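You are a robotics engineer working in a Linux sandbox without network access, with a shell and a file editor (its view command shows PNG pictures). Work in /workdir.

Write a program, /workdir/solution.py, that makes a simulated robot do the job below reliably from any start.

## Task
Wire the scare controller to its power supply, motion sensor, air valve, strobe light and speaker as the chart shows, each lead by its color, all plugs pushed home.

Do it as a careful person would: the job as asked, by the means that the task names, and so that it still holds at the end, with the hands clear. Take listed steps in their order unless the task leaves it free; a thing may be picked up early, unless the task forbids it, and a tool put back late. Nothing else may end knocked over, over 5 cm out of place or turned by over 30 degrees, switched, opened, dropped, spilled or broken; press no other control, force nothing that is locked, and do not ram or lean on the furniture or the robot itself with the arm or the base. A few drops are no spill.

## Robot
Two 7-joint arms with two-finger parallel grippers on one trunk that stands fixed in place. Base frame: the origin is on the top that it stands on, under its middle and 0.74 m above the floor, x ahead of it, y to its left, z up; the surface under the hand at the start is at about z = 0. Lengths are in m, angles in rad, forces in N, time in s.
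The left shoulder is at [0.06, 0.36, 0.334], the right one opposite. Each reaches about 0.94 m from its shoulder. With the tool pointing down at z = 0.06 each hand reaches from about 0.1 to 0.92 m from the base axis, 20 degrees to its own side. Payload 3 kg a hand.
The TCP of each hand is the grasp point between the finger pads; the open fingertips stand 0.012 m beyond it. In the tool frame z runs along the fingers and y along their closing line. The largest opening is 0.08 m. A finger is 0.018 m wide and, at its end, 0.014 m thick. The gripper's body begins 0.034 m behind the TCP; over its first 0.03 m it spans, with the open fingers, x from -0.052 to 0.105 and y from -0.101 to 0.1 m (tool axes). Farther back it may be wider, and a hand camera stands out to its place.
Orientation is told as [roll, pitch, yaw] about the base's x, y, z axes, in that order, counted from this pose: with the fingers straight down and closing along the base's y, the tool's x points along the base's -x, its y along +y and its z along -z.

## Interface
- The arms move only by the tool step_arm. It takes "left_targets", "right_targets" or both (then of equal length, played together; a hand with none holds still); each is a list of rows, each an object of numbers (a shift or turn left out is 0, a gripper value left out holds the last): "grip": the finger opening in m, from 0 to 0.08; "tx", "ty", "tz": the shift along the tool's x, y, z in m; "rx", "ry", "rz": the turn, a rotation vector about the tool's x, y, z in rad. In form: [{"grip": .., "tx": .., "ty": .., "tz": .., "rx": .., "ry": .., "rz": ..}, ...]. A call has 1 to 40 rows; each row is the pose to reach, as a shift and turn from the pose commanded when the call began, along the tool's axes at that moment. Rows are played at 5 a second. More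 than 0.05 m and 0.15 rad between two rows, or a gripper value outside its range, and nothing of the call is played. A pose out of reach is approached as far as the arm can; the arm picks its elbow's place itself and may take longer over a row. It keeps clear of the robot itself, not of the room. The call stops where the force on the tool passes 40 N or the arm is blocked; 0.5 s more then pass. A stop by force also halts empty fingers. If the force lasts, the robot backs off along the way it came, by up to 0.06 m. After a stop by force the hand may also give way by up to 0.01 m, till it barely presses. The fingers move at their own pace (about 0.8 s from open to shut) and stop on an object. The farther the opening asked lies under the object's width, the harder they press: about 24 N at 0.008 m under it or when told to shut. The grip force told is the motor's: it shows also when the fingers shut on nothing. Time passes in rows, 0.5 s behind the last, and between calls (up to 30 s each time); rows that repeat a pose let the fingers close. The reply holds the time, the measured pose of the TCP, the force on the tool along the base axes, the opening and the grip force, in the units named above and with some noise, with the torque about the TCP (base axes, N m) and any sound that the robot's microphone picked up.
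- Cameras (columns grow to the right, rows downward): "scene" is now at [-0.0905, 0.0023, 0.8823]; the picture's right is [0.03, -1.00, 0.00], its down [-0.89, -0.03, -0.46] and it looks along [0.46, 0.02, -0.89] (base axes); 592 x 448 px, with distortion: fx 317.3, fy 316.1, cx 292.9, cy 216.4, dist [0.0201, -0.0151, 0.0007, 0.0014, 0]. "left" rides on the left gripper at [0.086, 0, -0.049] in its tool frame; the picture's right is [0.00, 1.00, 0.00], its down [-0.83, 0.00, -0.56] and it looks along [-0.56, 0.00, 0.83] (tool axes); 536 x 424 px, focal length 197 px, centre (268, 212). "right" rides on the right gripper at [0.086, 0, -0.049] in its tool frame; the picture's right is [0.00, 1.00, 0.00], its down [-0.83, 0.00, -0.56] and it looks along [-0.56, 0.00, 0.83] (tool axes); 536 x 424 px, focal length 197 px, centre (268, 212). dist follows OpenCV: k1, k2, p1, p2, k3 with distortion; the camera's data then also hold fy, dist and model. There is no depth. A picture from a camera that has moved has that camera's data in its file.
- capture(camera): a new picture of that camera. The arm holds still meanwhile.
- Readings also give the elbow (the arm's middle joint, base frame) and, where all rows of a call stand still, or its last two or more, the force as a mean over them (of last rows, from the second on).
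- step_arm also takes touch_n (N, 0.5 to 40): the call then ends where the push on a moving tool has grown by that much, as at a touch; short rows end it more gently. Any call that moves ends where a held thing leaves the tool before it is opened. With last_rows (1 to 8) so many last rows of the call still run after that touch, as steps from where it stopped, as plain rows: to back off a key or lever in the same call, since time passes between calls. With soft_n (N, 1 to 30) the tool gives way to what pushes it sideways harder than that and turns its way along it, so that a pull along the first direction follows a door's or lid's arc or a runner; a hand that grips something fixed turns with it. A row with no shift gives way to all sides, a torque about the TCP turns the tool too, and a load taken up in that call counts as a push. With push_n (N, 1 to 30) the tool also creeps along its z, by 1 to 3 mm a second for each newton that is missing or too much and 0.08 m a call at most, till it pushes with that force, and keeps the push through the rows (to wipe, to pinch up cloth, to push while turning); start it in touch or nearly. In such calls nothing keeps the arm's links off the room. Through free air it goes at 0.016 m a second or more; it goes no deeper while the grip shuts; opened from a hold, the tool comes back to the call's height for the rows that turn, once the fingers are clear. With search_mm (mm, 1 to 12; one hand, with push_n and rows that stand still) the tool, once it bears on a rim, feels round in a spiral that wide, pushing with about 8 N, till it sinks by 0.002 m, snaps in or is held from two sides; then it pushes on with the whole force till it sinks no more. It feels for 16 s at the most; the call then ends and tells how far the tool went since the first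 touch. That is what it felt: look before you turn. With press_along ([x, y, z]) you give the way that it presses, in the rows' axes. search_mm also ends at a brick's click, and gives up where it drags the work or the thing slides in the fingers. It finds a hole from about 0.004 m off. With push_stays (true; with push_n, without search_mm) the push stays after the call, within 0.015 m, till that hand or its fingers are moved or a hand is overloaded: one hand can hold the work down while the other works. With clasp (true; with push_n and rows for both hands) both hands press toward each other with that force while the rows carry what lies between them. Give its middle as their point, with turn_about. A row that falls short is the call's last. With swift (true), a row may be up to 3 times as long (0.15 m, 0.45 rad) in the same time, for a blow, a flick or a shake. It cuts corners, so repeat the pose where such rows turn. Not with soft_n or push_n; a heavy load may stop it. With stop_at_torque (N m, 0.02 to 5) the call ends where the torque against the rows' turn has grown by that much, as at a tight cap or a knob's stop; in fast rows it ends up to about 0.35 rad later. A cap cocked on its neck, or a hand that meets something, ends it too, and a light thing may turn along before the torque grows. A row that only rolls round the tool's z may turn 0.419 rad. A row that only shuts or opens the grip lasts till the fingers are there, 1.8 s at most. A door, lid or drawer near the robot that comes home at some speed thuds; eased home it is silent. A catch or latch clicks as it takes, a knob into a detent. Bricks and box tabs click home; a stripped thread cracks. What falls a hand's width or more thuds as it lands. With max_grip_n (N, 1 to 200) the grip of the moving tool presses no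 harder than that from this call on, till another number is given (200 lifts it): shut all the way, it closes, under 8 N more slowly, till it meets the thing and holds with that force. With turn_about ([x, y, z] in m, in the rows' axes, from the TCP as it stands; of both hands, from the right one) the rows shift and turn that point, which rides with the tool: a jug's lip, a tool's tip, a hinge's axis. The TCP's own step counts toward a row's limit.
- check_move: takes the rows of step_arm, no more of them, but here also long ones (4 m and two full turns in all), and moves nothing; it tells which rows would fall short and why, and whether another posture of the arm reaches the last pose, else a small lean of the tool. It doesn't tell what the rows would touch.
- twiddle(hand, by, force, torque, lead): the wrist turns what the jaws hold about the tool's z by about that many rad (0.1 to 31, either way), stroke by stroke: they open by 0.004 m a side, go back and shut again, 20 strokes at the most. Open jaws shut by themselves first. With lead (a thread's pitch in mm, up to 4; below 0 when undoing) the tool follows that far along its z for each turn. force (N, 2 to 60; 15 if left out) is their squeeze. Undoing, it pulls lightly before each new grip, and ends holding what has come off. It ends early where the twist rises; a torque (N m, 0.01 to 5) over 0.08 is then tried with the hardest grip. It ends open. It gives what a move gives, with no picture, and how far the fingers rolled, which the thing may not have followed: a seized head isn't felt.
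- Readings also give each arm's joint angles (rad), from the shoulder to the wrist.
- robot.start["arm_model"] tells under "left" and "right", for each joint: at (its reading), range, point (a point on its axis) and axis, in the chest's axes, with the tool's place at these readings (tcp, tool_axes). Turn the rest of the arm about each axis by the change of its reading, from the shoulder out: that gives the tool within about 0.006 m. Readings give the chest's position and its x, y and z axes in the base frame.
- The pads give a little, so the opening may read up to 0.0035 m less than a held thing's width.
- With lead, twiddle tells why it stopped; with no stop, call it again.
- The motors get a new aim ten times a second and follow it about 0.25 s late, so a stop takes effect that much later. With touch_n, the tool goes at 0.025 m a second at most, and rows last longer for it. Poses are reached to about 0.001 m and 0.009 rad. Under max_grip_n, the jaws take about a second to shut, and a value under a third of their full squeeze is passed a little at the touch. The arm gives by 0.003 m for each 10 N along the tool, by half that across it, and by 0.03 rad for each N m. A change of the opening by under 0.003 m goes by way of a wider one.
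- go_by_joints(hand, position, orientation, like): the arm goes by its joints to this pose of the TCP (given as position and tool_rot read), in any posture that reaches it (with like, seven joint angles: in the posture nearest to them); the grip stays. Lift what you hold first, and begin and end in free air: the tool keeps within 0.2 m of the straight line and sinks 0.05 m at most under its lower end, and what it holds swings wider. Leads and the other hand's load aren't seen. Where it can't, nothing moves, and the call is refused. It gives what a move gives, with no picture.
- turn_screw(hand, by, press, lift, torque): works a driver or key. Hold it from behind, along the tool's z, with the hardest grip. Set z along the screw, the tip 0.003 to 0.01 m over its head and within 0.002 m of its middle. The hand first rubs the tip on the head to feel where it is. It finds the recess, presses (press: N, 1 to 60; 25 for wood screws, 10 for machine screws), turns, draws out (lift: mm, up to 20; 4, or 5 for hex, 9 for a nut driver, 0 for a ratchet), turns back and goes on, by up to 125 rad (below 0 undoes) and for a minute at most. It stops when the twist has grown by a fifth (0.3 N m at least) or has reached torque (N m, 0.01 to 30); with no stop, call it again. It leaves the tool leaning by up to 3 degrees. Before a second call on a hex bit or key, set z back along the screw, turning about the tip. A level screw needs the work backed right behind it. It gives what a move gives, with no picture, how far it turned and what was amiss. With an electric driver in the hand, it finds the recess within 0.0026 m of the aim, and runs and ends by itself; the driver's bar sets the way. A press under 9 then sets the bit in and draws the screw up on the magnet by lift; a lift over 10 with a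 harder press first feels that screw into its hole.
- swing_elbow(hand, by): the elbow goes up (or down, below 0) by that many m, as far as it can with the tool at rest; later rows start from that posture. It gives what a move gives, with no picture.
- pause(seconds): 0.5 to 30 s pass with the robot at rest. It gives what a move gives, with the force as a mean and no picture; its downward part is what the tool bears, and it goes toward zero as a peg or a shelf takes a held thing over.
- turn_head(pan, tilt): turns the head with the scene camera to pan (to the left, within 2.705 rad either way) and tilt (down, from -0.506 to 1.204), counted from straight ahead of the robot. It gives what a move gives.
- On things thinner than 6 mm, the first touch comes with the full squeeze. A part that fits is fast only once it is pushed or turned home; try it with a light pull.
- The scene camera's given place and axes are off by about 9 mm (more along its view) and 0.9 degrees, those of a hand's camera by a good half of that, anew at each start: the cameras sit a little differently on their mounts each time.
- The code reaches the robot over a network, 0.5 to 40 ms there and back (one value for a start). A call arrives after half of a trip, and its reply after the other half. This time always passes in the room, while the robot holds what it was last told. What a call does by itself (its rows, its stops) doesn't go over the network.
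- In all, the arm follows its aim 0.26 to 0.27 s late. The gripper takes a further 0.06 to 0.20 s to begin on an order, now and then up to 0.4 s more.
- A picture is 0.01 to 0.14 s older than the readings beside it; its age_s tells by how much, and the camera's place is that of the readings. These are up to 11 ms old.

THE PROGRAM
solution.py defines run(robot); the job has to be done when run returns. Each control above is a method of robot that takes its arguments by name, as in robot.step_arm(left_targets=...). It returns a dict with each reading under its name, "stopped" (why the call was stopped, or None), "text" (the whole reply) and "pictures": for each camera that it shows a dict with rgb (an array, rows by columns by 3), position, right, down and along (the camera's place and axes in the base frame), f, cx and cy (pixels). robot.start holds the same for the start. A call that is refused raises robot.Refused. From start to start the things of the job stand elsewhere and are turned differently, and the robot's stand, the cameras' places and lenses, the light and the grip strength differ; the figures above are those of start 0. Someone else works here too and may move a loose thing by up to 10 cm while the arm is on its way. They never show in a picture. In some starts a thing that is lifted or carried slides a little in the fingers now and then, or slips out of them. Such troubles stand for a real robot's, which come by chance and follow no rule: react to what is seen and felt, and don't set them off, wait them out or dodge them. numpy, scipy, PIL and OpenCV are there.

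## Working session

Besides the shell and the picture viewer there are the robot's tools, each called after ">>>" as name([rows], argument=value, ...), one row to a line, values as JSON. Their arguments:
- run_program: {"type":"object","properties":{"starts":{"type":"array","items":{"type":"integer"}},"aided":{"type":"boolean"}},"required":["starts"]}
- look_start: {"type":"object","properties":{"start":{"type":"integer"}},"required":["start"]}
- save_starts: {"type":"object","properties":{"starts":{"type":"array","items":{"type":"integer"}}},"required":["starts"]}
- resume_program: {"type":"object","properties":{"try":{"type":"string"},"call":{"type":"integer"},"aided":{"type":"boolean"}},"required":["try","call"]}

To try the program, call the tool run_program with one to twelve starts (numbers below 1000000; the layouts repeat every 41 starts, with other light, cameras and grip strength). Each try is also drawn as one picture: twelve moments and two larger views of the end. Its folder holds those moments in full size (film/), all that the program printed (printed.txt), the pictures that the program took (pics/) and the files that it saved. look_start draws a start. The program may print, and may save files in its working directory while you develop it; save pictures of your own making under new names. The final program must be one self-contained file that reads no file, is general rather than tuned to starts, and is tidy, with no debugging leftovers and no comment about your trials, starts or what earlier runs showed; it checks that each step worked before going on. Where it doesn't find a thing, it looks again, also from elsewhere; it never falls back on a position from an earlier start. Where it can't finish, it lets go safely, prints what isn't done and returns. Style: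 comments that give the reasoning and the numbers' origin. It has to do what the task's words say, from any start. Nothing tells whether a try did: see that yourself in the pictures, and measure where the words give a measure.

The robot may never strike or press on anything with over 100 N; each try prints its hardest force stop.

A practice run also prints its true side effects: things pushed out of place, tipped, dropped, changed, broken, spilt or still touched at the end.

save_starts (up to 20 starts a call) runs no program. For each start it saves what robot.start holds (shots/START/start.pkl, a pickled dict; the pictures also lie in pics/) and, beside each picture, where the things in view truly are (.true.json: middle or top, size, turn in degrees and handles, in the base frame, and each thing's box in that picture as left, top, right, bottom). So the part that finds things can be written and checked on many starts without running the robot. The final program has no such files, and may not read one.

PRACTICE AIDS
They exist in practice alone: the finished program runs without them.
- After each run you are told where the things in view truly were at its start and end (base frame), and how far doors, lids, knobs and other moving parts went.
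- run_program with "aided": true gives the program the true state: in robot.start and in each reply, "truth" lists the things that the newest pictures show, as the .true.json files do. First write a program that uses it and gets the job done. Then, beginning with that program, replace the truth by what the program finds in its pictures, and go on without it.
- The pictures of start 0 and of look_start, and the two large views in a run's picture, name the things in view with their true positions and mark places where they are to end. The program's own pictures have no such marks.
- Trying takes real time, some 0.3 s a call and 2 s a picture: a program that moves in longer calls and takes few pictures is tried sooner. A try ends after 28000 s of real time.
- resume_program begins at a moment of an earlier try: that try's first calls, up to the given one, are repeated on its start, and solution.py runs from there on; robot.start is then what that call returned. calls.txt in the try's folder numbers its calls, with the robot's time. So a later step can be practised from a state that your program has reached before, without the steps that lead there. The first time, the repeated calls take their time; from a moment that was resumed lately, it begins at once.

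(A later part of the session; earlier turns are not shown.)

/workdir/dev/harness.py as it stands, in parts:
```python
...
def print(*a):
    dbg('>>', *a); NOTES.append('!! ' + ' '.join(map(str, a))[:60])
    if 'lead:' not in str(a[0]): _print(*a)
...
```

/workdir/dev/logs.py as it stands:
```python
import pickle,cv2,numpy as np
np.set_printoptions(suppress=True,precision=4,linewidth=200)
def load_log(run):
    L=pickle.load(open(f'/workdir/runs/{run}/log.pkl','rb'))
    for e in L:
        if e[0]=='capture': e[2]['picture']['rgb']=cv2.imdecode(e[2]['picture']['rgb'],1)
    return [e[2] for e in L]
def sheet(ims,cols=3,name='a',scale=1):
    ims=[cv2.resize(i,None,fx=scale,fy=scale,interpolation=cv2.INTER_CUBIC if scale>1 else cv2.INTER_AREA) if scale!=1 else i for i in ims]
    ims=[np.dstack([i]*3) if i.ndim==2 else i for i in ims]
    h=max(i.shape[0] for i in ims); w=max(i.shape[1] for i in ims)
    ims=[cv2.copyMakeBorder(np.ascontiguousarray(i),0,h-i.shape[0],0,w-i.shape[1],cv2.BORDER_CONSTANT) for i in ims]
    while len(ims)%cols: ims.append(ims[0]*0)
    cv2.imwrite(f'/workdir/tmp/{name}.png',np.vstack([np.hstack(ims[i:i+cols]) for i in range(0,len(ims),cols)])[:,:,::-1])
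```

View /workdir/runs/012_start0/film.png

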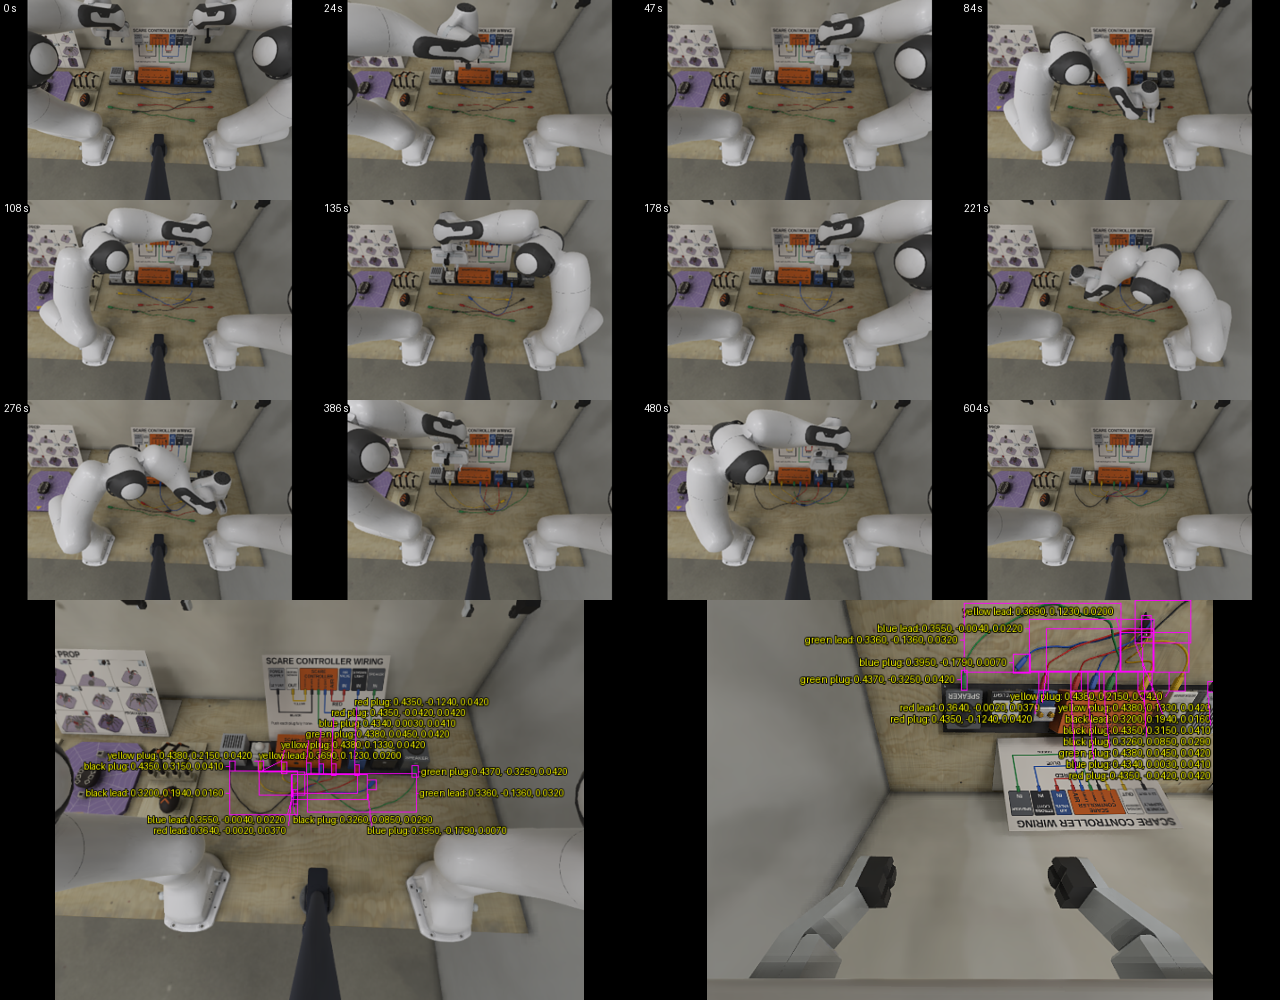

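```bash
cd /workdir/runs; cat 012_start*/printed.txt; grep -n -A60 "== step 478.3" 012_start0/log.txt | cut -c1-260 | head -60
```

```text
Sockets still empty: [3]
blue 8 along left move; blue 8 across left in; searched [ 0.1381  0.3112 -0.3939] True; blue 5 along right move; blue 5 across right in; searched [-1.3444  0.4116 -2.377 ] True; yellow 1 along right move; yellow 1 across right in; searched [0.7925 0.1106 0.6987] True; black 0 across right in; red 7 across left in; searched [-0.2827 -0.0894  0.1838] True; red 6 across right in; green 9 across left in; searched [ 0.2493  0.3114 -0.5757] True; green 4 across right in; searched [-0.8025 -0.9891 -0.2775] True; yellow 2 across left in; searched [0.268  0.5104 0.3908] True; black 3 across left in; slipped; searched [ 5.0476  1.4938 -5.4498] False; searched [ 4.2463 -6.2871  0.0502] False; !! black lead: the plug did not go in; !! Sockets still empty: [3]
calls 380 checks 13 real s 1233 clock 603.7
Sockets still empty: [0, 8, 9]
yellow 1 across right in; searched [ 1.4045  0.0978 -0.628 ] True; yellow 2 along left move; !! yellow lead: a pose is out of reach; yellow 2 across left in; searched [0.9913 0.0996 0.2654] True; blue 5 across right in; searched [-0.0124 -0.0002  1.3372] True; green 4 across right in; searched [ 1.1837  0.1991 -1.3542] True; green 9 across left move; green 9 across left move; green 9 along left move; !! green lead: the arm can't make that move; green 9 across left move; green 9 across right in; !! green lead: the arm can't make that move; green 9 reversed right move; green 9 reversed right move; green 9 across right in; !! green lead: the arm can't make that move; green 9 reversed right move; green 9 reversed right move; green 9 reversed right move; green 9 across right in; !! green lead: the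 arm can't make that move; black 0 across left in; searched [14.3319 -6.0005  1.4621] False; slipped; !! black lead: a pose is out of reach; black 3 across left in; slipped; searched [-0.6164  0.2428  0.6112] True; red 7 along left move; red 7 across left in; searched [ 0.5458  0.0993 -0.0271] True; red 6 across right in; searched [ 0.8093 -0.1007 -0.2897] True; blue 8 across right in; !! blue lead: the fingers shut to 0.0028 m; !! Sockets still empty: [0, 8, 9]
calls 466 checks 23 real s 1185 clock 718.0
Sockets still empty: []
blue 5 along right move; blue 5 across right in; searched [ 0.3996 -0.179   0.0216] True; blue 8 along left move; blue 8 across left in; searched [ 0.15    0.5217 -0.8117] True; yellow 1 along right move; yellow 1 across right in; searched [ 1.5263  0.1212 -0.5999] True; yellow 2 across left in; searched [0.6113 0.4215 0.1025] True; black 3 across left in; searched [ 1.7258  0.3217 -1.0974] True; black 0 across right in; searched [ 1.0125 -0.0079 -0.5997] True; green 9 across left in; green 4 along right move; !! green lead: the fingers shut to 0.0003 m; green 4 across right in; red 7 across left in; searched [0.6527 0.0213 0.0724] True; red 6 along right move; red 6 across right in; slipped; searched [ 0.6166 -0.916  -0.4721] True; !! Sockets still empty: []
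calls 377 checks 15 real s 941 clock 564.3
Sockets still empty: []
yellow 1 along right move; yellow 1 across right in; slipped; searched [ 1.0052 -0.5467  0.8111] True; yellow 2 across left in; searched [ 4.7833 -0.3559  1.3145] False; searched [ 0.3833 -0.4559  0.1145] True; blue 8 along left move; blue 8 across left in; searched [-0.6808 -0.3564  0.2372] True; blue 5 cable left move; blue 5 reversed left move; blue 5 across left in; searched [ 0.3448 -0.4565 -0.0245] True; green 9 across left in; slipped; searched [ 0.3942 -0.2435 -1.0303] True; green 4 cable left move; green 4 across right in; slipped; searched [10.9515 -5.2562 -3.8863] False; slipped; searched [ 6.6931 -0.3079  5.3831] False; !! green lead: the plug did not go in; green 4 along right move; green 4 across right in; red 6 across right in; searched [-0.1141 -0.3562 -2.1548] True; red 7 along left move; !! red lead: the arm can't make that move; red 7 cable left move; red 7 across left in; searched [ 0.003  -0.5569 -0.197 ] True; black 0 along right move; black 0 across right in; black 3 across left in; slipped; searched [ 1.2453 -0.0065  6.357 ] False; searched [-2.9563 -0.4551  2.957 ] True; !! Sockets still empty: []
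calls 489 checks 20 real s 1263 clock 760.8
Sockets still empty: []
yellow 1 across right in; searched [ 0.4602  0.0821 -0.1008] True; yellow 2 cable right move; blue 8 along left move; blue 8 across left in; searched [ 0.831   0.0822 -0.154 ] True; blue 5 cable left move; blue 5 across left in; yellow 2 across left in; searched [ 0.0999  0.0822 -0.1328] True; red 7 along left move; !! red lead: the arm can't make that move; red 6 across right in; searched [-0.0895 -0.0178 -0.9224] True; red 7 cable left move; red 7 across left in; green 9 across left in; green 4 across right in; slipped; searched [ 0.9004 -0.1138 -0.9399] True; black 0 across right in; searched [-1.4372 -0.0177  0.7407] True; black 3 across left in; !! Sockets still empty: []
calls 362 checks 15 real s 925 clock 534.5
Sockets still empty: [1, 2]
yellow 2 along left move; !! yellow lead: the fingers shut to 0.0000 m; red 7 along left move; red 7 across left in; red 6 along right move; red 6 across right in; searched [-0.5115 -0.2691 -0.115 ] True; blue 8 along left move; blue 8 across left in; searched [-0.1541 -0.066   0.3856] True; blue 5 along left move; blue 5 across right in; green 9 across left in; searched [-0.4821 -0.2679 -0.4115] True; green 4 across right in; searched [-0.9539 -0.1693 -0.6621] True; black 0 across right in; black 3 across left in; slipped; searched [2.6796 0.6215 3.2718] False; !! Sockets still empty: [1, 2]
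calls 363 checks 13 real s 835 clock 545.1
418:== step 478.3 black 3 across left in 0.52
419-Grasp(hand=<<run_path>.Hand object at 0x7fd996e817f0>, kind='across', turn=0.0, lean=0.26, opening=0.028, low=0.0045, aside=0.0, cost=0.12) -1.6654015421863164 -0.0
420-    #319 l t=483.9 [0.2904, -0.0188, 0.1098] [-0.002, -0.255, -1.665] F [-0.7, -0.6, 0.2] w 0.028    
421-    #320 picture 73 left
422-aim 1 [ 0.2889 -0.0229  0.0072] [-100.1021   -0.2037] m0.85 c0.00 ERR [-0.  -0.1  0.2] tilt 90/90 yaw 172.0
423-    #321 l t=485.3 [0.2908, -0.0199, 0.0498] [0.0, -0.267, -1.746] F [-0.8, -0.1, 0.5] w 0.028    
424-    #322 picture 74 left
425-aim 2 [ 0.2887 -0.0229  0.0074] [-99.6458  -1.7998] m0.81 c0.09 ERR [-0.  -0.3  0.4] tilt 90/92 yaw 172.0
426-    #323 l t=486.2 [0.2883, -0.0193, 0.0351] [-0.002, -0.258, -1.736] F [0.7, 0.0, 0.0] w 0.028    
427-    #324 l t=488.2 [0.2903, -0.0198, 0.0195] [-0.002, -0.258, -1.736] F [-1.0, 0.2, 0.8] w 0.0278 {'touch_n': 4.0}   
428-    #325 l t=489.3 [0.2904, -0.0197, 0.0196] [0.0, -0.258, -1.736] F [1.0, -0.3, 0.1] w 0.0134    
429-    #326 l t=490.6 [0.2923, -0.0055, 0.1056] [-0.002, -0.258, -1.736] F [0.2, -1.1, -0.7] w 0.0134    
430-    #327 l t=494.6 [0.341, 0.0893, 0.1059] [-0.002, 0.492, -0.002] F [1.4, -3.9, -1.3] w 0.0134   heard: pop 
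431-    #328 picture 75 left
432-held [-0.0002 -0.0012  0.0127] 16.58212841604016 prior ERR [ 1.8  0.3 -0.2] tilt 47/135 yaw -2.0 seen ERR [ 3.3  0.1 -3.1] tilt 47/147 yaw -2.0 m0.70
433-== slipped
434-    #329 l t=497.6 [0.396, 0.0879, 0.055] [-0.002, -0.496, -0.007] F [-1.4, -0.7, 0.6] w 0.0134    
435-    #330 l t=498.4 [0.4094, 0.0894, 0.0572] [0.0, -0.496, 0.0] F [-0.9, -1.3, 0.1] w 0.0134    
436-    #331 l t=500.3 [0.4228, 0.0894, 0.0564] [0.0, -0.501, -0.004] F [-3.8, 0.2, -0.5] w 0.0133 {'touch_n': 5.0}   
437-entered [ 0.5476 -0.4039  0.1502]
438-    #332 l t=501.9 [0.4232, 0.0892, 0.0563] [0.005, -0.503, -0.005] F [-2.2, -0.9, 0.5] w 0.0133 {'touch_n': 16.0} stopped in row 5 (left hand): the force on the tool changed by as much as was asked; the commanded pose now li  
439-pushed [ 5.1476 -0.2062  0.2502] False
440-    #333 l t=519.0 [0.4233, 0.0875, 0.062] [0.007, -0.501, 0.004] F [-7.0, 1.7, 0.4] w 0.0134 {'push_n': 15.0, 'search_mm': 6.0}  the left tool went since the first touch: [0.0001, -0.0018, 0.0058] 
441-== searched [ 5.0476  1.4938 -5.4498] False
442-    #334 l t=520.4 [0.4117, 0.0877, 0.0569] [-0.005, -0.503, 0.0] F [-0.2, 0.0, -0.2] w 0.0133    
443-    #335 l t=521.3 [0.4105, 0.0883, 0.1059] [-0.005, -0.501, -0.002] F [0.3, -1.6, -1.1] w 0.0134    
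444-    #336 l t=523.9 [0.3409, 0.0869, 0.1041] [-0.005, 0.499, -0.003] F [2.3, -2.1, -2.2] w 0.0133    
445-    #337 picture 76 left
446-held [ 0.0001 -0.0002  0.0164] 29.021817041098654 prior ERR [ 3.5 -0.1 -2.3] tilt 50/148 yaw -1.0 seen ERR [ 3.5 -0.2 -2.3] tilt 50/148 yaw -1.0 m0.66
447-    #338 l t=526.7 [0.3988, 0.0913, 0.0568] [0.007, -0.503, -0.005] F [-0.4, -0.2, -0.3] w 0.0133    
448-    #339 l t=527.5 [0.4089, 0.089, 0.0568] [-0.003, -0.494, 0.0] F [-1.3, 1.0, 0.5] w 0.0133    
449-    #340 l t=529.6 [0.4224, 0.0891, 0.0561] [-0.003, -0.503, 0.009] F [0.1, -1.5, -0.1] w 0.0134 {'touch_n': 5.0}   
450-entered [ 0.9463 -0.0849  0.4502]
451-    #341 l t=531.2 [0.4235, 0.0898, 0.0555] [0.011, -0.494, -0.005] F [-1.5, -0.1, -0.9] w 0.0134 {'touch_n': 16.0} stopped in row 5 (left hand): the force on the tool changed by as much as was asked; the commanded pose now li  
452-pushed [ 4.8463 -0.7871  1.0502] False
453-    #342 l t=548.3 [0.4241, 0.0953, 0.0565] [0.0, -0.499, -0.005] F [-7.8, -0.7, -1.5] w 0.0133 {'push_n': 15.0, 'search_mm': 6.0}  the left tool went since the first touch: [0.0005, 0.0064, 0.0012] 
454-== searched [ 4.2463 -6.2871  0.0502] False
455-    #343 l t=549.7 [0.4108, 0.0899, 0.0573] [0.002, -0.504, 0.0] F [-0.8, 0.2, -0.4] w 0.0133    
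456-    #344 l t=550.6 [0.4103, 0.0888, 0.1048] [0.002, -0.502, -0.003] F [-0.7, -1.8, -2.2] w 0.0133    
457->> black lead: the plug did not go in
458-    #345 l t=552.6 [0.3221, 0.0881, 0.037] [0.002, -0.267, 0.004] F [0.4, -2.4, 1.0] w 0.0133    
459-    #346 l t=554.2 [0.321, 0.0873, 0.0274] [-0.005, -0.267, 0.007] F [2.0, -2.5, 2.6] w 0.0133 {'touch_n': 4.0} stopped in row 6 (left hand): the force on the tool changed by as much as was asked; the commanded pose now li  
460-    #347 l t=555.2 [0.3208, 0.0879, 0.0267] [0.002, -0.258, 0.005] F [2.4, -4.0, 1.3] w 0.0244    
461-    #348 l t=556.7 [0.322, 0.089, 0.1186] [0.002, -0.258, 0.002] F [0.2, 0.2, -0.6] w 0.0253    
462-    #349 l t=557.7 [0.3224, 0.0892, 0.1591] [0.0, -0.257, 0.002] F [0.4, -0.2, -1.0] w 0.0253    
463-    #350 l t=560.9 [0.3946, 0.2017, 0.219] [-0.002, 0.595, -0.005] F [-0.1, -0.5, 0.4] w 0.0253    J [0.422, -0.026, -0.075, 2.384, 0.194, 1.354, 0.246]
464-    #351 l t=562.1 [0.3937, 0.2027, 0.2205] [-0.002, 0.595, 0.0] F [-0.7, -0.1, -0.2] w 0.0798    
465-    #352 picture 77 left
466-    #353 l t=564.9 [0.3934, -0.149, 0.2193] [0.0, 0.595, 0.0] F [-0.4, -0.2, 0.8] w 0.0798    
467-    #354 picture 78 left
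468-option black 3 [0.3392 0.0417 0.006 ] -101 m0.00 c0.00 None
469-    #355 l t=568.2 [0.3986, -0.1979, 0.2201] [0.002, 0.593, 0.0] F [0.2, 0.2, 0.1] w 0.0798    J [0.599, 0.703, 0.401, 1.395, 0.222, 1.447, 0.89]
470-    #356 l t=569.4 [0.3985, -0.1979, 0.22] [0.002, 0.595, 0.0] F [0.3, -0.4, -1.0] w 0.0798    
471-    #357 picture 79 left
472-    #358 l t=572.2 [0.3977, 0.1532, 0.217] [-0.005, 0.594, -0.002] F [-0.2, 0.0, 1.0] w 0.0798    
473-    #359 picture 80 left
474-option black 3 [0.4338 0.3362 0.007 ] 1 m0.61 c0.00 None
475-    #360 l t=575.2 [0.4126, 0.166, 0.2195] [-0.005, 0.595, -0.002] F [0.4, 1.0, 0.5] w 0.0798    J [0.421, 0.052, -0.023, 2.285, 0.23, 1.365, 0.286]
476-    #361 l t=576.4 [0.4129, 0.1671, 0.2203] [0.005, 0.595, 0.005] F [-0.2, 0.7, -0.1] w 0.0798    
477-    #362 picture 81 left
```

```bash
cd /workdir/dev; grep -n "heard:" ../runs/012_start*/log.txt | grep -v "heard: snap *$" | grep -v "snap" | cut -c1-250; python3 -c "
from logs import *
L=load_log('012_start0')
sheet([L[i]['picture']['rgb'] for i in (71,72,73,74,75,76)],3,'a')
"
```

```text
../runs/012_start0/log.txt:430:    #327 l t=494.6 [0.341, 0.0893, 0.1059] [-0.002, 0.492, -0.002] F [1.4, -3.9, -1.3] w 0.0134   heard: pop 
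../runs/012_start20/log.txt:444:    #343 r t=511.1 [0.259, 0.1449, 0.0335] [-0.003, -0.092, 0.054] F [0.2, 0.7, 0.0] w 0.0288   heard: pop 
```

View /workdir/tmp/a.png

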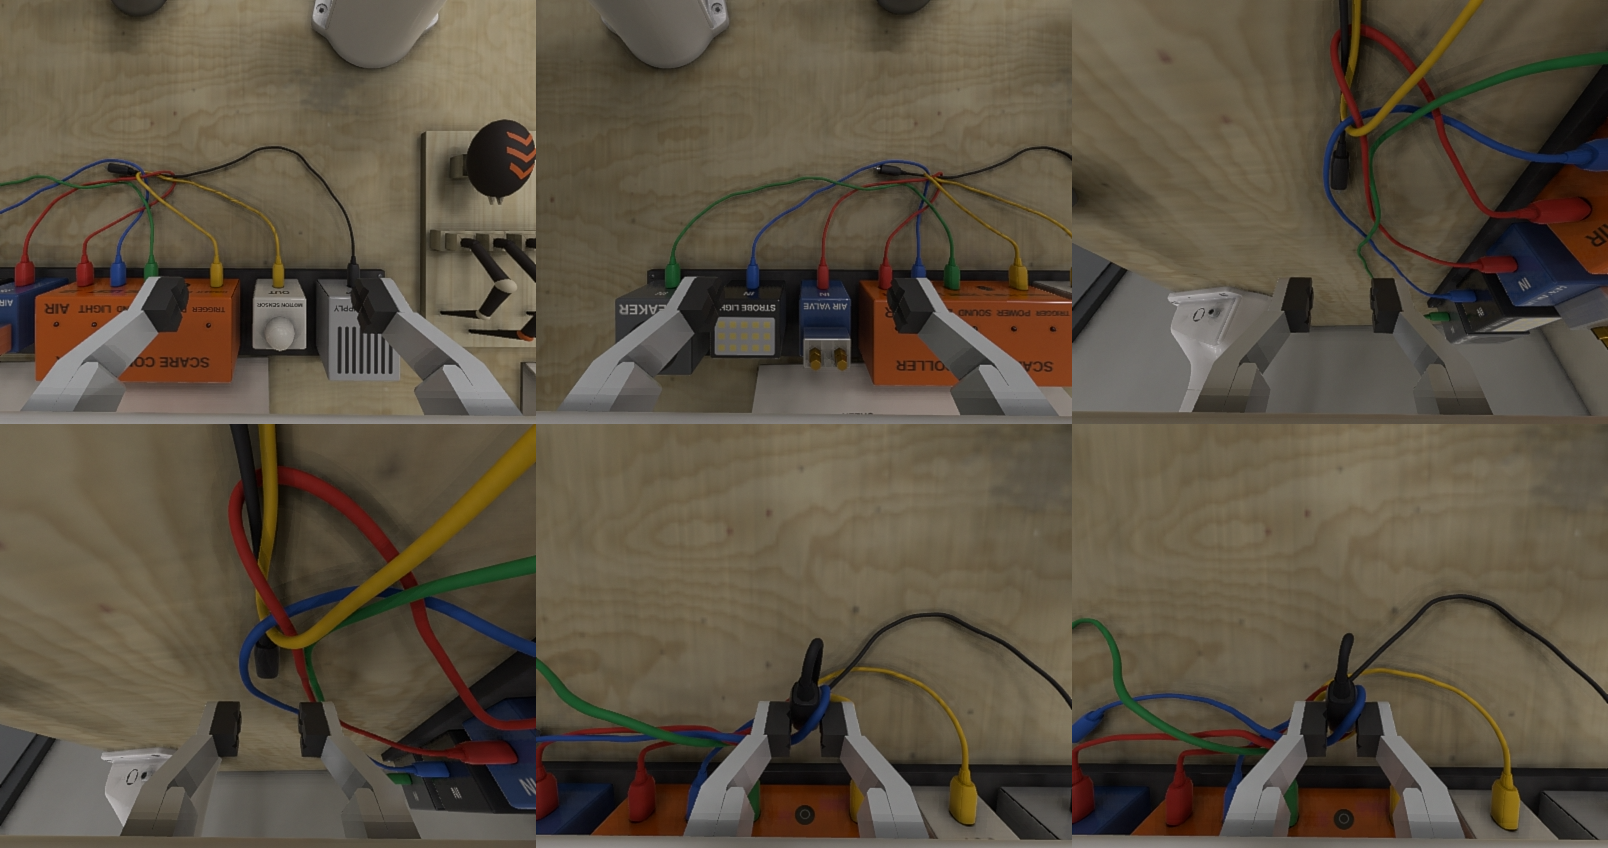

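```bash
cd /workdir/dev; grep -n -A22 "== step 494.9" ../runs/012_start20/log.txt | cut -c1-230; python3 -c "
from logs import *
L=load_log('012_start20')
sheet([L[i]['picture']['rgb'] for i in (76,77,78,79,80,81)],3,'a')
"; grep -n -B48 "== step 236.8" ../runs/012_start3/log.txt | cut -c1-230 | grep -v option
```

```text
431:== step 494.9 red 6 along right move 1.73
432-Grasp(hand=<<run_path>.Hand object at 0x7f274b79aad0>, kind='along', turn=-1.5707963267948966, lean=0.09, opening=0.04, low=0.0015, aside=0.0, cost=0.318) 0.05121998508607217 0.0
433-    #333 l t=498.9 [0.4997, 0.3298, 0.5496] [-0.002, -0.002, -0.004] F [-0.7, -0.8, 0.6] w 0.0801    J [0.068, -0.342, 0.0, 1.874, 0.002, 1.607, 0.065]
434-    #334 r t=501.4 [0.4204, -0.0601, 0.3006] [0.002, 0.0, 0.002] F [-0.6, 0.0, 0.2] w 0.0801    J [0.663, -0.199, 0.03, 2.379, 0.009, 0.96, 0.684]
435-    #336 r t=504.0 [0.3162, 0.1588, 0.1111] [-0.004, -0.087, 0.051] F [0.6, 0.3, 0.2] w 0.04    
436-    #337 picture 78 right
437-aim 1 [0.3169 0.1585 0.0073] [95.624   0.4303] m0.86 c0.00 ERR [-0.5  0.2  0.3] tilt 90/90 yaw 4.0
438-    #338 r t=505.4 [0.3159, 0.159, 0.0556] [0.002, -0.096, 0.092] F [-0.3, 0.2, -0.5] w 0.04    
439-    #339 picture 79 right
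440-aim 2 [0.3172 0.1588 0.0069] [96.1948  1.3389] m0.86 c0.00 ERR [-0.2 -0.1 -0.1] tilt 90/89 yaw 4.0
441-    #340 r t=506.3 [0.3157, 0.1587, 0.0398] [0.003, -0.087, 0.115] F [0.0, -0.5, -0.1] w 0.04    
442-    #341 r t=508.2 [0.3152, 0.1579, 0.0227] [-0.003, -0.086, 0.107] F [-0.3, -0.1, -0.3] w 0.04 {'touch_n': 4.0}   
443-    #342 r t=509.2 [0.3164, 0.1582, 0.0236] [-0.003, -0.087, 0.107] F [-0.8, 0.5, 3.0] w 0.0288    
444-    #343 r t=511.1 [0.259, 0.1449, 0.0335] [-0.003, -0.092, 0.054] F [0.2, 0.7, 0.0] w 0.0288   heard: pop 
445-    #344 r t=512.4 [0.2596, 0.1448, 0.0238] [0.004, -0.094, 0.044] F [0.6, 0.0, 0.5] w 0.0288 {'touch_n': 4.0}   
446-    #345 r t=513.9 [0.2595, 0.1448, 0.0238] [0.004, -0.094, 0.044] F [-0.7, 0.4, 1.1] w 0.0404    
447-    #346 r t=515.2 [0.2602, 0.145, 0.1205] [0.003, -0.095, 0.045] F [-0.3, 0.1, -0.2] w 0.0401    
448-    #347 r t=516.0 [0.2613, 0.1448, 0.1592] [0.004, -0.094, 0.044] F [0.9, 0.7, -0.5] w 0.0401    
449-    #348 r t=518.5 [0.4212, 0.2199, 0.2204] [-0.005, 0.59, -0.005] F [0.6, 0.5, 0.8] w 0.0398    J [0.658, 0.822, 0.356, 1.178, 0.211, 1.538, 0.909]
450-    #349 r t=519.6 [0.4215, 0.2204, 0.2201] [0.005, 0.599, 0.001] F [-0.1, -1.0, -0.3] w 0.0799    
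451-    #350 picture 80 right
452-    #351 r t=522.4 [0.422, -0.1253, 0.2202] [0.002, 0.59, 0.0] F [-0.6, 0.2, 0.8] w 0.0799    
453-    #352 picture 81 right
157-    #121 l t=182.6 [0.3401, 0.0129, 0.1021] [0.002, 0.002, -2.18] F [0.1, 0.1, -0.4] w 0.0198    
158-    #122 picture 32 left
159-    #123 l t=184.0 [0.3361, 0.0144, 0.0429] [0.002, 0.002, -2.18] F [0.3, -0.2, -0.4] w 0.0198    
160-    #124 picture 33 left
161-    #125 l t=184.8 [0.3369, 0.0126, 0.0297] [-0.007, -0.002, -2.189] F [0.2, 0.3, -0.1] w 0.0198    
162-    #126 l t=186.8 [0.3369, 0.0134, 0.0129] [0.002, 0.002, -2.18] F [-0.6, -0.5, 0.0] w 0.0198 {'touch_n': 4.0}   
163-    #127 l t=187.7 [0.3368, 0.0134, 0.0128] [0.002, 0.002, -2.18] F [-0.1, -0.1, -0.2] w 0.0033    
164-    #128 l t=190.2 [0.2444, -0.0833, 0.0257] [0.005, -0.004, -2.236] F [1.1, 0.2, -1.2] w 0.0033    
165-    #129 l t=191.9 [0.2438, -0.0817, 0.0163] [0.002, 0.002, -2.234] F [0.2, 0.0, 2.0] w 0.0033 {'touch_n': 4.0} stopped in row 5 (left hand): the force on the tool changed by as much as was asked; the commanded pose now li  
166-    #130 l t=192.8 [0.2439, -0.0817, 0.0163] [0.002, 0.002, -2.234] F [-0.5, -0.3, -0.1] w 0.0202    
167-    #131 l t=194.2 [0.2434, -0.0829, 0.12] [0.004, 0.002, -2.234] F [0.5, 0.0, -0.2] w 0.02    
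168-    #132 l t=195.1 [0.2443, -0.082, 0.1607] [0.002, 0.002, -2.234] F [-0.1, 0.4, -0.8] w 0.02    
169-    #133 l t=198.3 [0.4201, -0.1749, 0.2197] [0.002, 0.595, 0.002] F [0.6, -0.3, -0.2] w 0.02    J [0.565, 0.688, 0.38, 1.412, 0.223, 1.463, 0.846]
170-    #134 l t=199.5 [0.4213, -0.1749, 0.2208] [0.0, 0.595, 0.0] F [-0.1, -0.9, 0.2] w 0.08    
171-    #135 picture 34 left
172-    #136 l t=202.2 [0.4194, 0.1736, 0.2188] [0.0, 0.595, 0.0] F [0.2, 0.9, -0.4] w 0.08    
173-    #137 picture 35 left
175-== step 202.2 blue 5 across left in 0.0
176-Grasp(hand=<<run_path>.Hand object at 0x7f264d7f57f0>, kind='across', turn=0.0, lean=0.26, opening=0.028, low=0.0015, aside=0.0, cost=0.0) 0.8204826870706308 -0.0
177-    #139 l t=208.2 [0.3356, 0.0332, 0.1046] [-0.005, -0.26, 0.82] F [0.4, 0.4, -0.6] w 0.0279    
178-    #140 picture 36 left
179-aim 1 [0.3356 0.0351 0.0076] [47.3902 -0.2007] m0.92 c0.00 ERR [-0.2  0.4 -0.4] tilt 86/90 yaw -147.0
180-    #141 l t=209.6 [0.3338, 0.0315, 0.0473] [-0.003, -0.262, 0.828] F [-0.2, -0.5, 0.1] w 0.0279    
181-    #142 picture 37 left
182-aim 2 [0.3356 0.0352 0.0079] [47.2794 -2.3965] m0.92 c0.00 ERR [-0.1  0.4 -0.1] tilt 86/92 yaw -147.0
183-    #143 l t=210.5 [0.334, 0.0349, 0.0337] [0.006, -0.257, 0.826] F [-1.0, -1.2, 0.4] w 0.0279    
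184-    #144 l t=212.5 [0.3331, 0.0337, 0.0187] [-0.004, -0.261, 0.829] F [0.6, 0.6, 0.5] w 0.0279 {'touch_n': 4.0}   
185-    #145 l t=213.4 [0.333, 0.0336, 0.0183] [-0.003, -0.262, 0.824] F [-0.6, 0.4, -0.5] w 0.0138    
186-    #146 l t=214.8 [0.3226, 0.0235, 0.1044] [-0.002, -0.262, 0.822] F [-0.3, -0.2, -1.2] w 0.0138    
187-    #147 l t=217.3 [0.3416, 0.0015, 0.105] [0.002, 0.505, 0.004] F [-0.6, -0.3, 0.0] w 0.0138    
188-    #148 picture 38 left
189-held [-0.0001 -0.0008  0.0108] 17.407708114131662 prior ERR [ 0.   0.5 -0.7] tilt 43/136 yaw -180.0 seen ERR [ 0.3  0.5 -0.6] tilt 43/140 yaw -180.0 m0.93
190-    #149 l t=219.9 [0.4036, -0.0007, 0.0524] [-0.004, -0.305, -0.005] F [-0.2, 0.5, -0.2] w 0.0138    
191-    #150 l t=220.7 [0.4124, 0.0006, 0.0524] [-0.003, -0.305, 0.004] F [0.8, -0.3, -0.1] w 0.0138    
192-    #151 l t=222.8 [0.4254, 0.0011, 0.0519] [0.007, -0.305, 0.0] F [-3.3, -0.5, 0.6] w 0.0138 {'touch_n': 5.0}   
193-entered [ 1.9564 -0.0172  0.3882]
194-    #152 l t=224.6 [0.4328, 0.0011, 0.0519] [0.002, -0.293, -0.001] F [-16.8, 1.0, 0.7] w 0.0138 {'touch_n': 16.0}  heard: snap 
195-pushed [-0.4436 -0.0178  0.3882] True
196-    #153 l t=226.5 [0.4328, 0.0011, 0.0519] [0.002, -0.293, -0.001] F [0.3, -0.5, -0.6] w 0.0259    
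197-    #154 l t=227.6 [0.4359, 0.0025, 0.1207] [0.0, -0.302, -0.002] F [-0.5, 1.0, -0.3] w 0.0259    
198-    #155 l t=228.4 [0.4373, 0.0033, 0.1595] [0.0, -0.302, -0.002] F [1.5, -0.8, 0.1] w 0.0259    
199-    #156 l t=232.3 [0.4205, 0.1748, 0.2198] [0.002, 0.597, 0.0] F [-1.3, -0.2, 0.7] w 0.0259    J [0.422, 0.065, -0.045, 2.267, 0.215, 1.379, 0.274]
200-    #157 l t=234.0 [0.4203, 0.1749, 0.22] [0.0, 0.59, 0.0] F [-0.8, -0.1, 0.5] w 0.0795    
201-    #158 picture 39 left
202-    #159 l t=236.8 [0.42, -0.1768, 0.2208] [-0.004, 0.592, -0.002] F [-0.8, 0.1, 0.5] w 0.0795    
203-    #160 picture 40 left
205:== step 236.8 yellow 2 across left in 0.0
```

View /workdir/tmp/a.png

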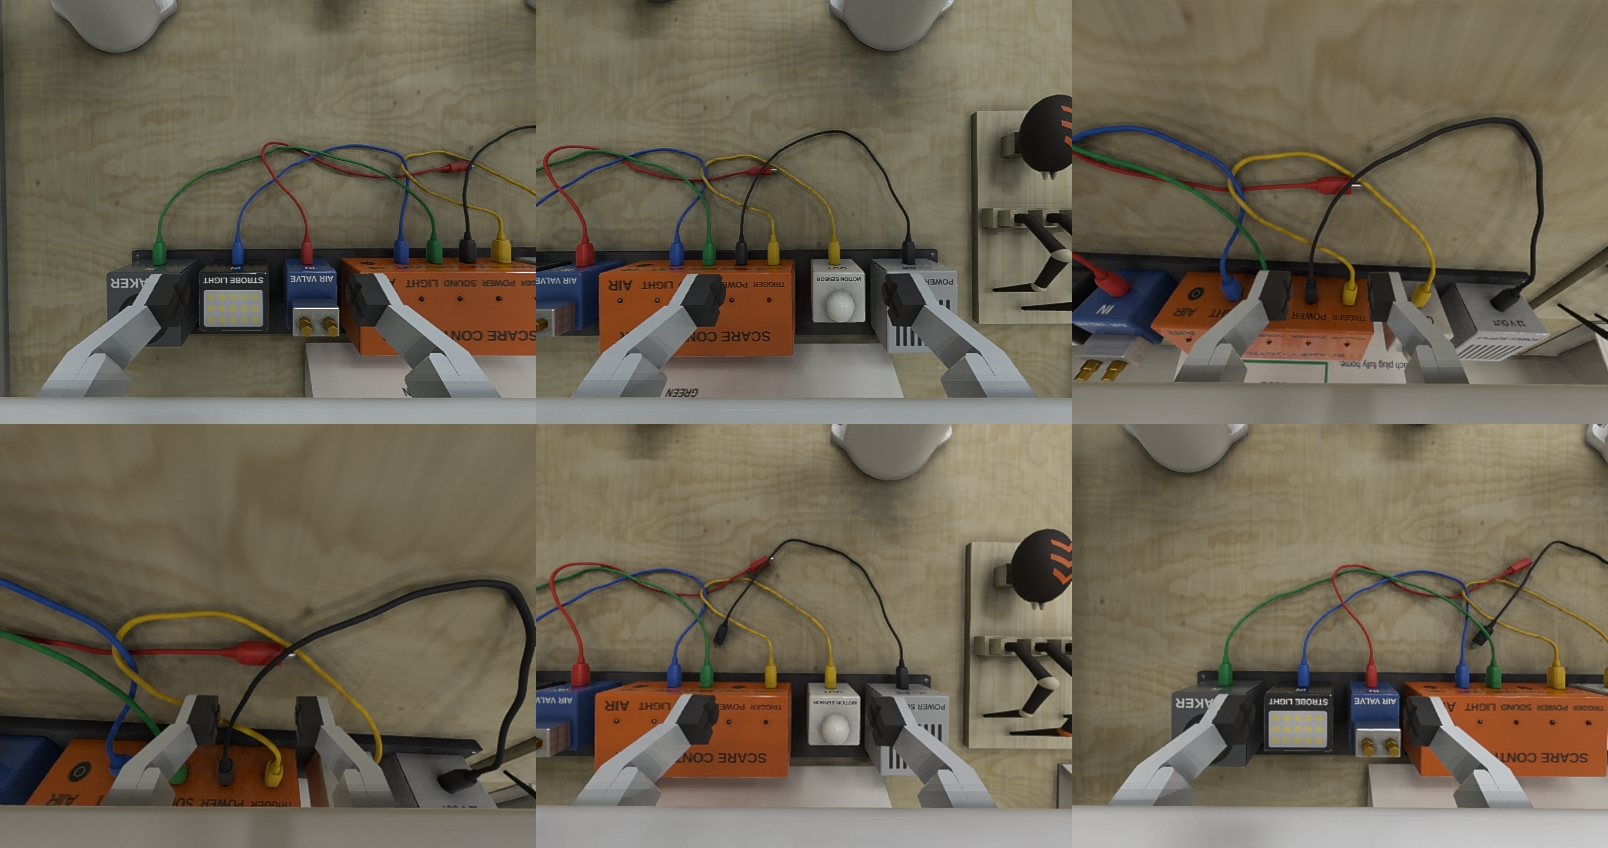

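```bash
cd /workdir/dev; grep -n -A22 "== step 236.8" ../runs/012_start3/log.txt | cut -c1-230; python3 -c "
from logs import *
L=load_log('012_start3')
sheet([L[i]['picture']['rgb'] for i in (39,40,41,42,43,45)],3,'a')
for i in (40,41,42,43,44,45): print(i,[(t['centre']) for t in L[i]['truth'] if t['name']=='blue plug'])
"
```

```text
205:== step 236.8 yellow 2 across left in 0.0
206-Grasp(hand=<<run_path>.Hand object at 0x7f264d7f57f0>, kind='across', turn=0.0, lean=0.26, opening=0.028, low=0.0015, aside=0.0, cost=0.0) -0.8276406819354918 -0.0
207-    #162 l t=241.4 [0.34, -0.0299, 0.1056] [0.0, -0.26, -0.829] F [1.3, -0.7, 0.3] w 0.0286    
208-    #163 picture 41 left
209-aim 1 [ 0.3414 -0.0357  0.0075] [-48.07    -0.1279] m0.83 c0.16 ERR [-0.8  0.4  0.5] tilt 90/90 yaw -138.0
210-    #164 l t=242.8 [0.3397, -0.0365, 0.0483] [-0.001, -0.258, -0.836] F [0.4, -0.4, -0.3] w 0.0286    
211-    #165 picture 42 left
212-aim 2 [ 0.3417 -0.0359  0.0071] [-48.2513   1.0233] m0.83 c0.21 ERR [-0.4  0.5  0.1] tilt 90/89 yaw -138.0
213-    #166 l t=243.7 [0.34, -0.0333, 0.0322] [-0.002, -0.258, -0.843] F [-0.4, 0.1, 0.2] w 0.0286    
214-    #167 l t=245.7 [0.3405, -0.0331, 0.0151] [-0.001, -0.258, -0.845] F [0.0, 0.2, 0.6] w 0.0286 {'touch_n': 4.0}   
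215-    #168 l t=246.8 [0.3406, -0.0331, 0.0161] [-0.001, -0.258, -0.845] F [-0.1, -0.6, 1.0] w 0.0138    
216-    #169 l t=248.2 [0.3311, -0.0213, 0.1047] [-0.002, -0.257, -0.843] F [0.2, 0.4, -1.3] w 0.0138    
217-    #170 l t=250.9 [0.3384, 0.1326, 0.1045] [-0.004, 0.497, 0.002] F [0.1, 0.8, -0.4] w 0.0138    
218-    #171 picture 43 left
219-held [-0.0004 -0.001   0.0094] 13.758835053984749 prior ERR [ 0.  -0.4 -0.4] tilt 47/132 yaw 0.0 seen ERR [ 0.3 -0.4 -0.5] tilt 47/134 yaw 0.0 m0.95
220-    #172 l t=253.4 [0.4047, 0.1329, 0.0514] [0.004, -0.241, -0.005] F [1.6, 0.0, 0.1] w 0.0138    
221-    #173 l t=254.2 [0.4131, 0.1333, 0.0511] [-0.005, -0.239, 0.007] F [0.4, 0.3, -0.6] w 0.0138    
222-    #174 l t=256.6 [0.4265, 0.1331, 0.051] [0.005, -0.241, -0.005] F [-0.2, -1.0, 0.3] w 0.0138 {'touch_n': 5.0} stopped in row 8 (left hand): the force on the tool changed by as much as was asked; the commanded pose now li  
223-pushed [ 6.5999 -0.0178  0.0672] False
224-    #175 l t=259.9 [0.433, 0.133, 0.0512] [0.012, -0.227, -0.005] F [-0.7, 0.3, -0.7] w 0.0138 {'push_n': 15.0, 'search_mm': 6.0} stopped in row 5 (left hand): it sank and bears again, or is held from two sides; the commanded 
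225-== searched [ 0.0999  0.0822 -0.1328] True
226-    #176 l t=260.9 [0.4331, 0.133, 0.0512] [0.012, -0.227, -0.005] F [0.0, -0.5, -0.1] w 0.0258    
227-    #177 l t=262.2 [0.4328, 0.1326, 0.12] [0.012, -0.227, -0.005] F [0.1, 0.4, 0.5] w 0.0258    
40 [[0.436, 0.001, 0.043], [0.436, -0.218, 0.042]]
41 [[0.436, 0.001, 0.043], [0.436, -0.218, 0.042]]
42 [[0.436, 0.001, 0.043], [0.436, -0.218, 0.042]]
43 [[0.43, 0.004, 0.042], [0.433, -0.219, 0.042]]
44 [[0.43, 0.004, 0.042], [0.433, -0.219, 0.042]]
45 [[0.43, 0.004, 0.042], [0.433, -0.219, 0.042]]
```

View /workdir/tmp/a.png

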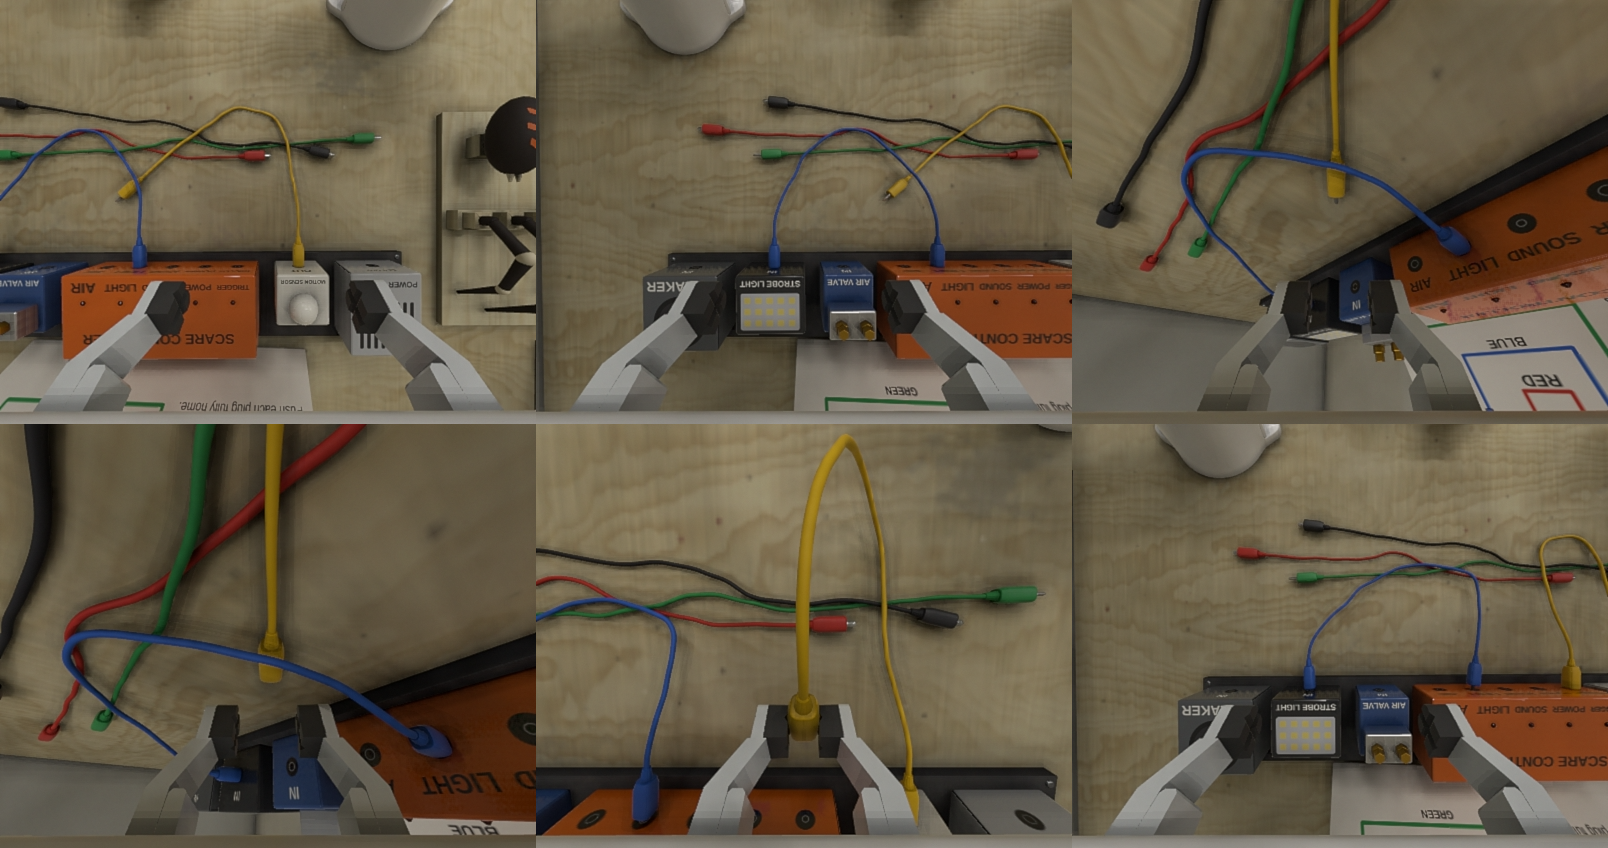

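```bash
cd /workdir/dev; for r in 0 3 5 16; do echo == $r; grep -E "picture|option.*None$" ../runs/012_start$r/log.txt | grep -B1 "None$" | grep -v "^--" | cut -c1-100 | tr '\n' ';' | sed 's/    #[0-9]* //g' | cut -c1-1500; echo; done
```

```text
== 0
picture 40 right;option yellow 2 [0.4431 0.2213 0.0071] 1 m0.79 c0.00 None;picture 45 right;option black 3 [0.4412 0.3348 0.007 ] 3 m0.84 c0.00 None;option yellow 2 [0.4429 0.2209 0.0071] 0 m0.78 c0.00 None;picture 55 right;option yellow 2 [0.4428 0.2215 0.0071] 1 m0.75 c0.00 None;option black 3 [0.4411 0.3354 0.007 ] 3 m0.84 c0.00 None;picture 65 right;option yellow 2 [0.443  0.2211 0.0071] 1 m0.79 c0.00 None;option black 3 [0.4409 0.3348 0.007 ] 3 m0.84 c0.00 None;picture 78 left;option black 3 [0.3392 0.0417 0.006 ] -101 m0.00 c0.00 None;picture 80 left;option black 3 [0.4338 0.3362 0.007 ] 1 m0.61 c0.00 None;picture 82 left;option black 3 [0.4423 0.3347 0.0071] 4 m0.82 c0.00 None;picture 84 left;option black 3 [0.4431 0.3287 0.0071] -1 m0.76 c0.00 None;picture 86 left;option black 3 [0.4432 0.3365 0.0071] 3 m0.82 c0.00 None;

== 3
picture 22 right;option yellow 2 [0.4433 0.2211 0.0072] 0 m0.74 c0.00 None;picture 76 right;option black 3 [0.4409 0.334  0.0071] 3 m0.81 c0.00 None;

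== 5
picture 13 right;option yellow 1 [0.4313 0.3851 0.0067] 91 m0.85 c0.00 None;picture 17 left;option yellow 1 [0.4314 0.3882 0.007 ] 92 m0.83 c0.00 None;option yellow 2 [ 0.4322 -0.0829  0.007 ] -90 m0.77 c0.00 None;picture 35 right;option yellow 1 [0.4309 0.3882 0.0069] 92 m0.86 c0.00 None;option yellow 2 [ 0.4321 -0.0837  0.007 ] -90 m0.82 c0.00 None;picture 53 right;option yellow 1 [0.4312 0.3887 0.0066] 90 m0.84 c0.00 None;option yellow 2 [ 0.432  -0.0835  0.0071] -91 m0.83 c0.00 None;picture 63 right;option yellow 1 [0.4307 0.3881 0.0071] 92 m0.85 c0.00 None;option yellow 2 [ 0.4319 -0.0838  0.0071] -91 m0.83 c0.00 None;picture 74 left;option yellow 1 [0.4317 0.3891 0.0066] 91 m0.83 c0.00 None;option yellow 2 [ 0.4326 -0.0834  0.0071] -90 m0.76 c0.00 None;picture 76 left;option yellow 1 [0.4313 0.3885 0.0069] 91 m0.86 c0.00 None;option yellow 2 [ 0.4326 -0.084   0.0071] -91 m0.79 c0.00 None;picture 78 left;option yellow 1 [0.4319 0.389  0.0066] 91 m0.85 c0.00 None;option yellow 2 [ 0.4327 -0.083   0.0071] -90 m0.80 c0.00 None;picture 80 left;option yellow 1 [0.4314 0.3882 0.0069] 92 m0.85 c0.00 None;option yellow 2 [ 0.4324 -0.0826  0.0071] -91 m0.82 c0.00 None;picture 82 left;option yellow 1 [0.4314 0.3891 0.0067] 89 m0.85 c0.00 None;option yellow 2 [ 0.4325 -0.0843  0.0071] -91 m0.81 c0.00 None;picture 84 left;option yellow 1 [0.4315 0.3889 0.0067] 91 m0.85 c0.00 None;option yellow 2 [ 0.4327 -0.0835  0.0071] -91 m0.81 c0.00 None;

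== 16
picture 33 right;option blue 8 [ 0.3746 -0.3949  0.007 ] -87 m0.84 c0.00 None;picture 89 left;option black 0 [ 0.4311 -0.0219  0.007 ] 0 m0.69 c0.00 None;option blue 8 [ 0.4426 -0.082   0.0071] 1 m0.79 c0.00 None;
```

```bash
cd /workdir/dev; for r in 0 3 5 16 20 24; do echo == $r; grep -E "^== step|^held|^pushed|^== searched|^== slipped" ../runs/012_start$r/log.txt | awk '/^== step/{s=$4" "$5} /^held/{sub(/^held.*prior/,""); printf "\n%s %s", s, $0} /^== slipped/{printf " SLIP"} /^pushed/{printf " P%s",$NF} /^== searched/{printf " S%s",$NF}' | sed 's/yaw [-0-9.]*//g; s/ERR//g; s/  */ /g' | grep -E "black|SLIP|SFalse"; echo; done
```

```text
== 0
black 0 [1. 0.6 0.5] tilt 47/140 seen [1.3 0.4 0.2] tilt 47/141 m0.94 PTrue
black 3 [ 1.8 0.3 -0.2] tilt 47/135 seen [ 3.3 0.1 -3.1] tilt 47/147 m0.70 SLIP PFalse SFalse
black 3 [ 3.5 -0.1 -2.3] tilt 50/148 seen [ 3.5 -0.2 -2.3] tilt 50/148 m0.66 PFalse SFalse

== 3
green 4 [-1.8 0.3 -1.4] tilt 53/133 seen [-1.9 0.5 0.2] tilt 53/129 m0.97 SLIP PFalse STrue
black 0 [ 2. 0.3 -0.1] tilt 46/136 seen [2.2 0.5 0.3] tilt 46/140 m0.95 PFalse STrue
black 3 [ 1.4 -0.1 0.7] tilt 43/143 seen [ 1.3 -0.3 -2.5] tilt 43/149 m0.25 PTrue

== 5
black 0 [ 1.4 -0.4 -0.2] tilt 47/131 seen [ 1.8 -0.4 -0.1] tilt 47/137 m0.96 PTrue
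black 3 [-0.5 0.4 0.5] tilt 47/136 seen [ 0.3 0.1 -1.5] tilt 47/142 m0.86 SLIP PFalse SFalse
black 3 [ 0.5 0.1 -0.5] tilt 43/142 seen [ 1.5 0. -2. ] tilt 43/154 m0.00 PTrue

== 16
black 0 [-2.9 0.3 -0.1] tilt 133/134 seen [-3.9 0.2 -0. ] tilt 133/133 m0.91 PFalse SFalse
black 0 [-0.7 -0.6 4.1] tilt 162/134 seen [-1.6 -0.7 1.5] tilt 162/151 m0.92 SLIP
black 3 [ 0.6 -0. -0.1] tilt 46/132 seen [ 1.6 -0.3 0.4] tilt 46/140 m0.87 SLIP PFalse STrue

== 20
black 3 [-1. 0.4 0.7] tilt 49/134 seen [-1.1 0.2 0.1] tilt 49/136 m0.92 PFalse STrue
black 0 [-0.6 0.1 0.1] tilt 47/133 seen [-0.3 0.2 0.8] tilt 47/136 m0.97 PFalse STrue
red 6 [-0.6 -0. -0.1] tilt 50/135 seen [-0. 0.4 1.5] tilt 50/132 m0.96 SLIP PFalse STrue

== 24
yellow 1 [-1.6 0.2 -0.6] tilt 46/133 seen [-1.2 0.1 -1.5] tilt 46/138 m0.90 SLIP PFalse STrue
yellow 2 [-0.2 0.6 0.1] tilt 49/136 seen [-0.2 0.5 0.6] tilt 49/135 m0.96 PFalse SFalse
green 9 [-1.5 0.4 -1. ] tilt 50/132 seen [-1. 0. 1.] tilt 50/131 m0.97 SLIP PFalse STrue
green 4 [0. 0.2 0.4] tilt 42/139 seen [ 0.3 0. -0.3] tilt 42/144 m0.87 SLIP PFalse SFalse
green 4 [ 1.1 -0.2 -2.4] tilt 58/144 seen [ 1.3 -0.2 2. ] tilt 58/140 m0.96 SLIP PFalse SFalse
black 0 [ 1.8 -0. 0.5] tilt 49/134 seen [ 1.8 -0.1 -0.5] tilt 49/136 m0.96 PTrue
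black 3 [ 0.7 0.4 -0.3] tilt 47/133 seen [ 2.2 0.1 -3.5] tilt 47/143 m0.86 SLIP PFalse SFalse
black 3 [ 2.4 0.1 -2.5] tilt 42/142 seen [ 3.4 -0. -2.3] tilt 42/152 m0.26 PFalse STrue
```

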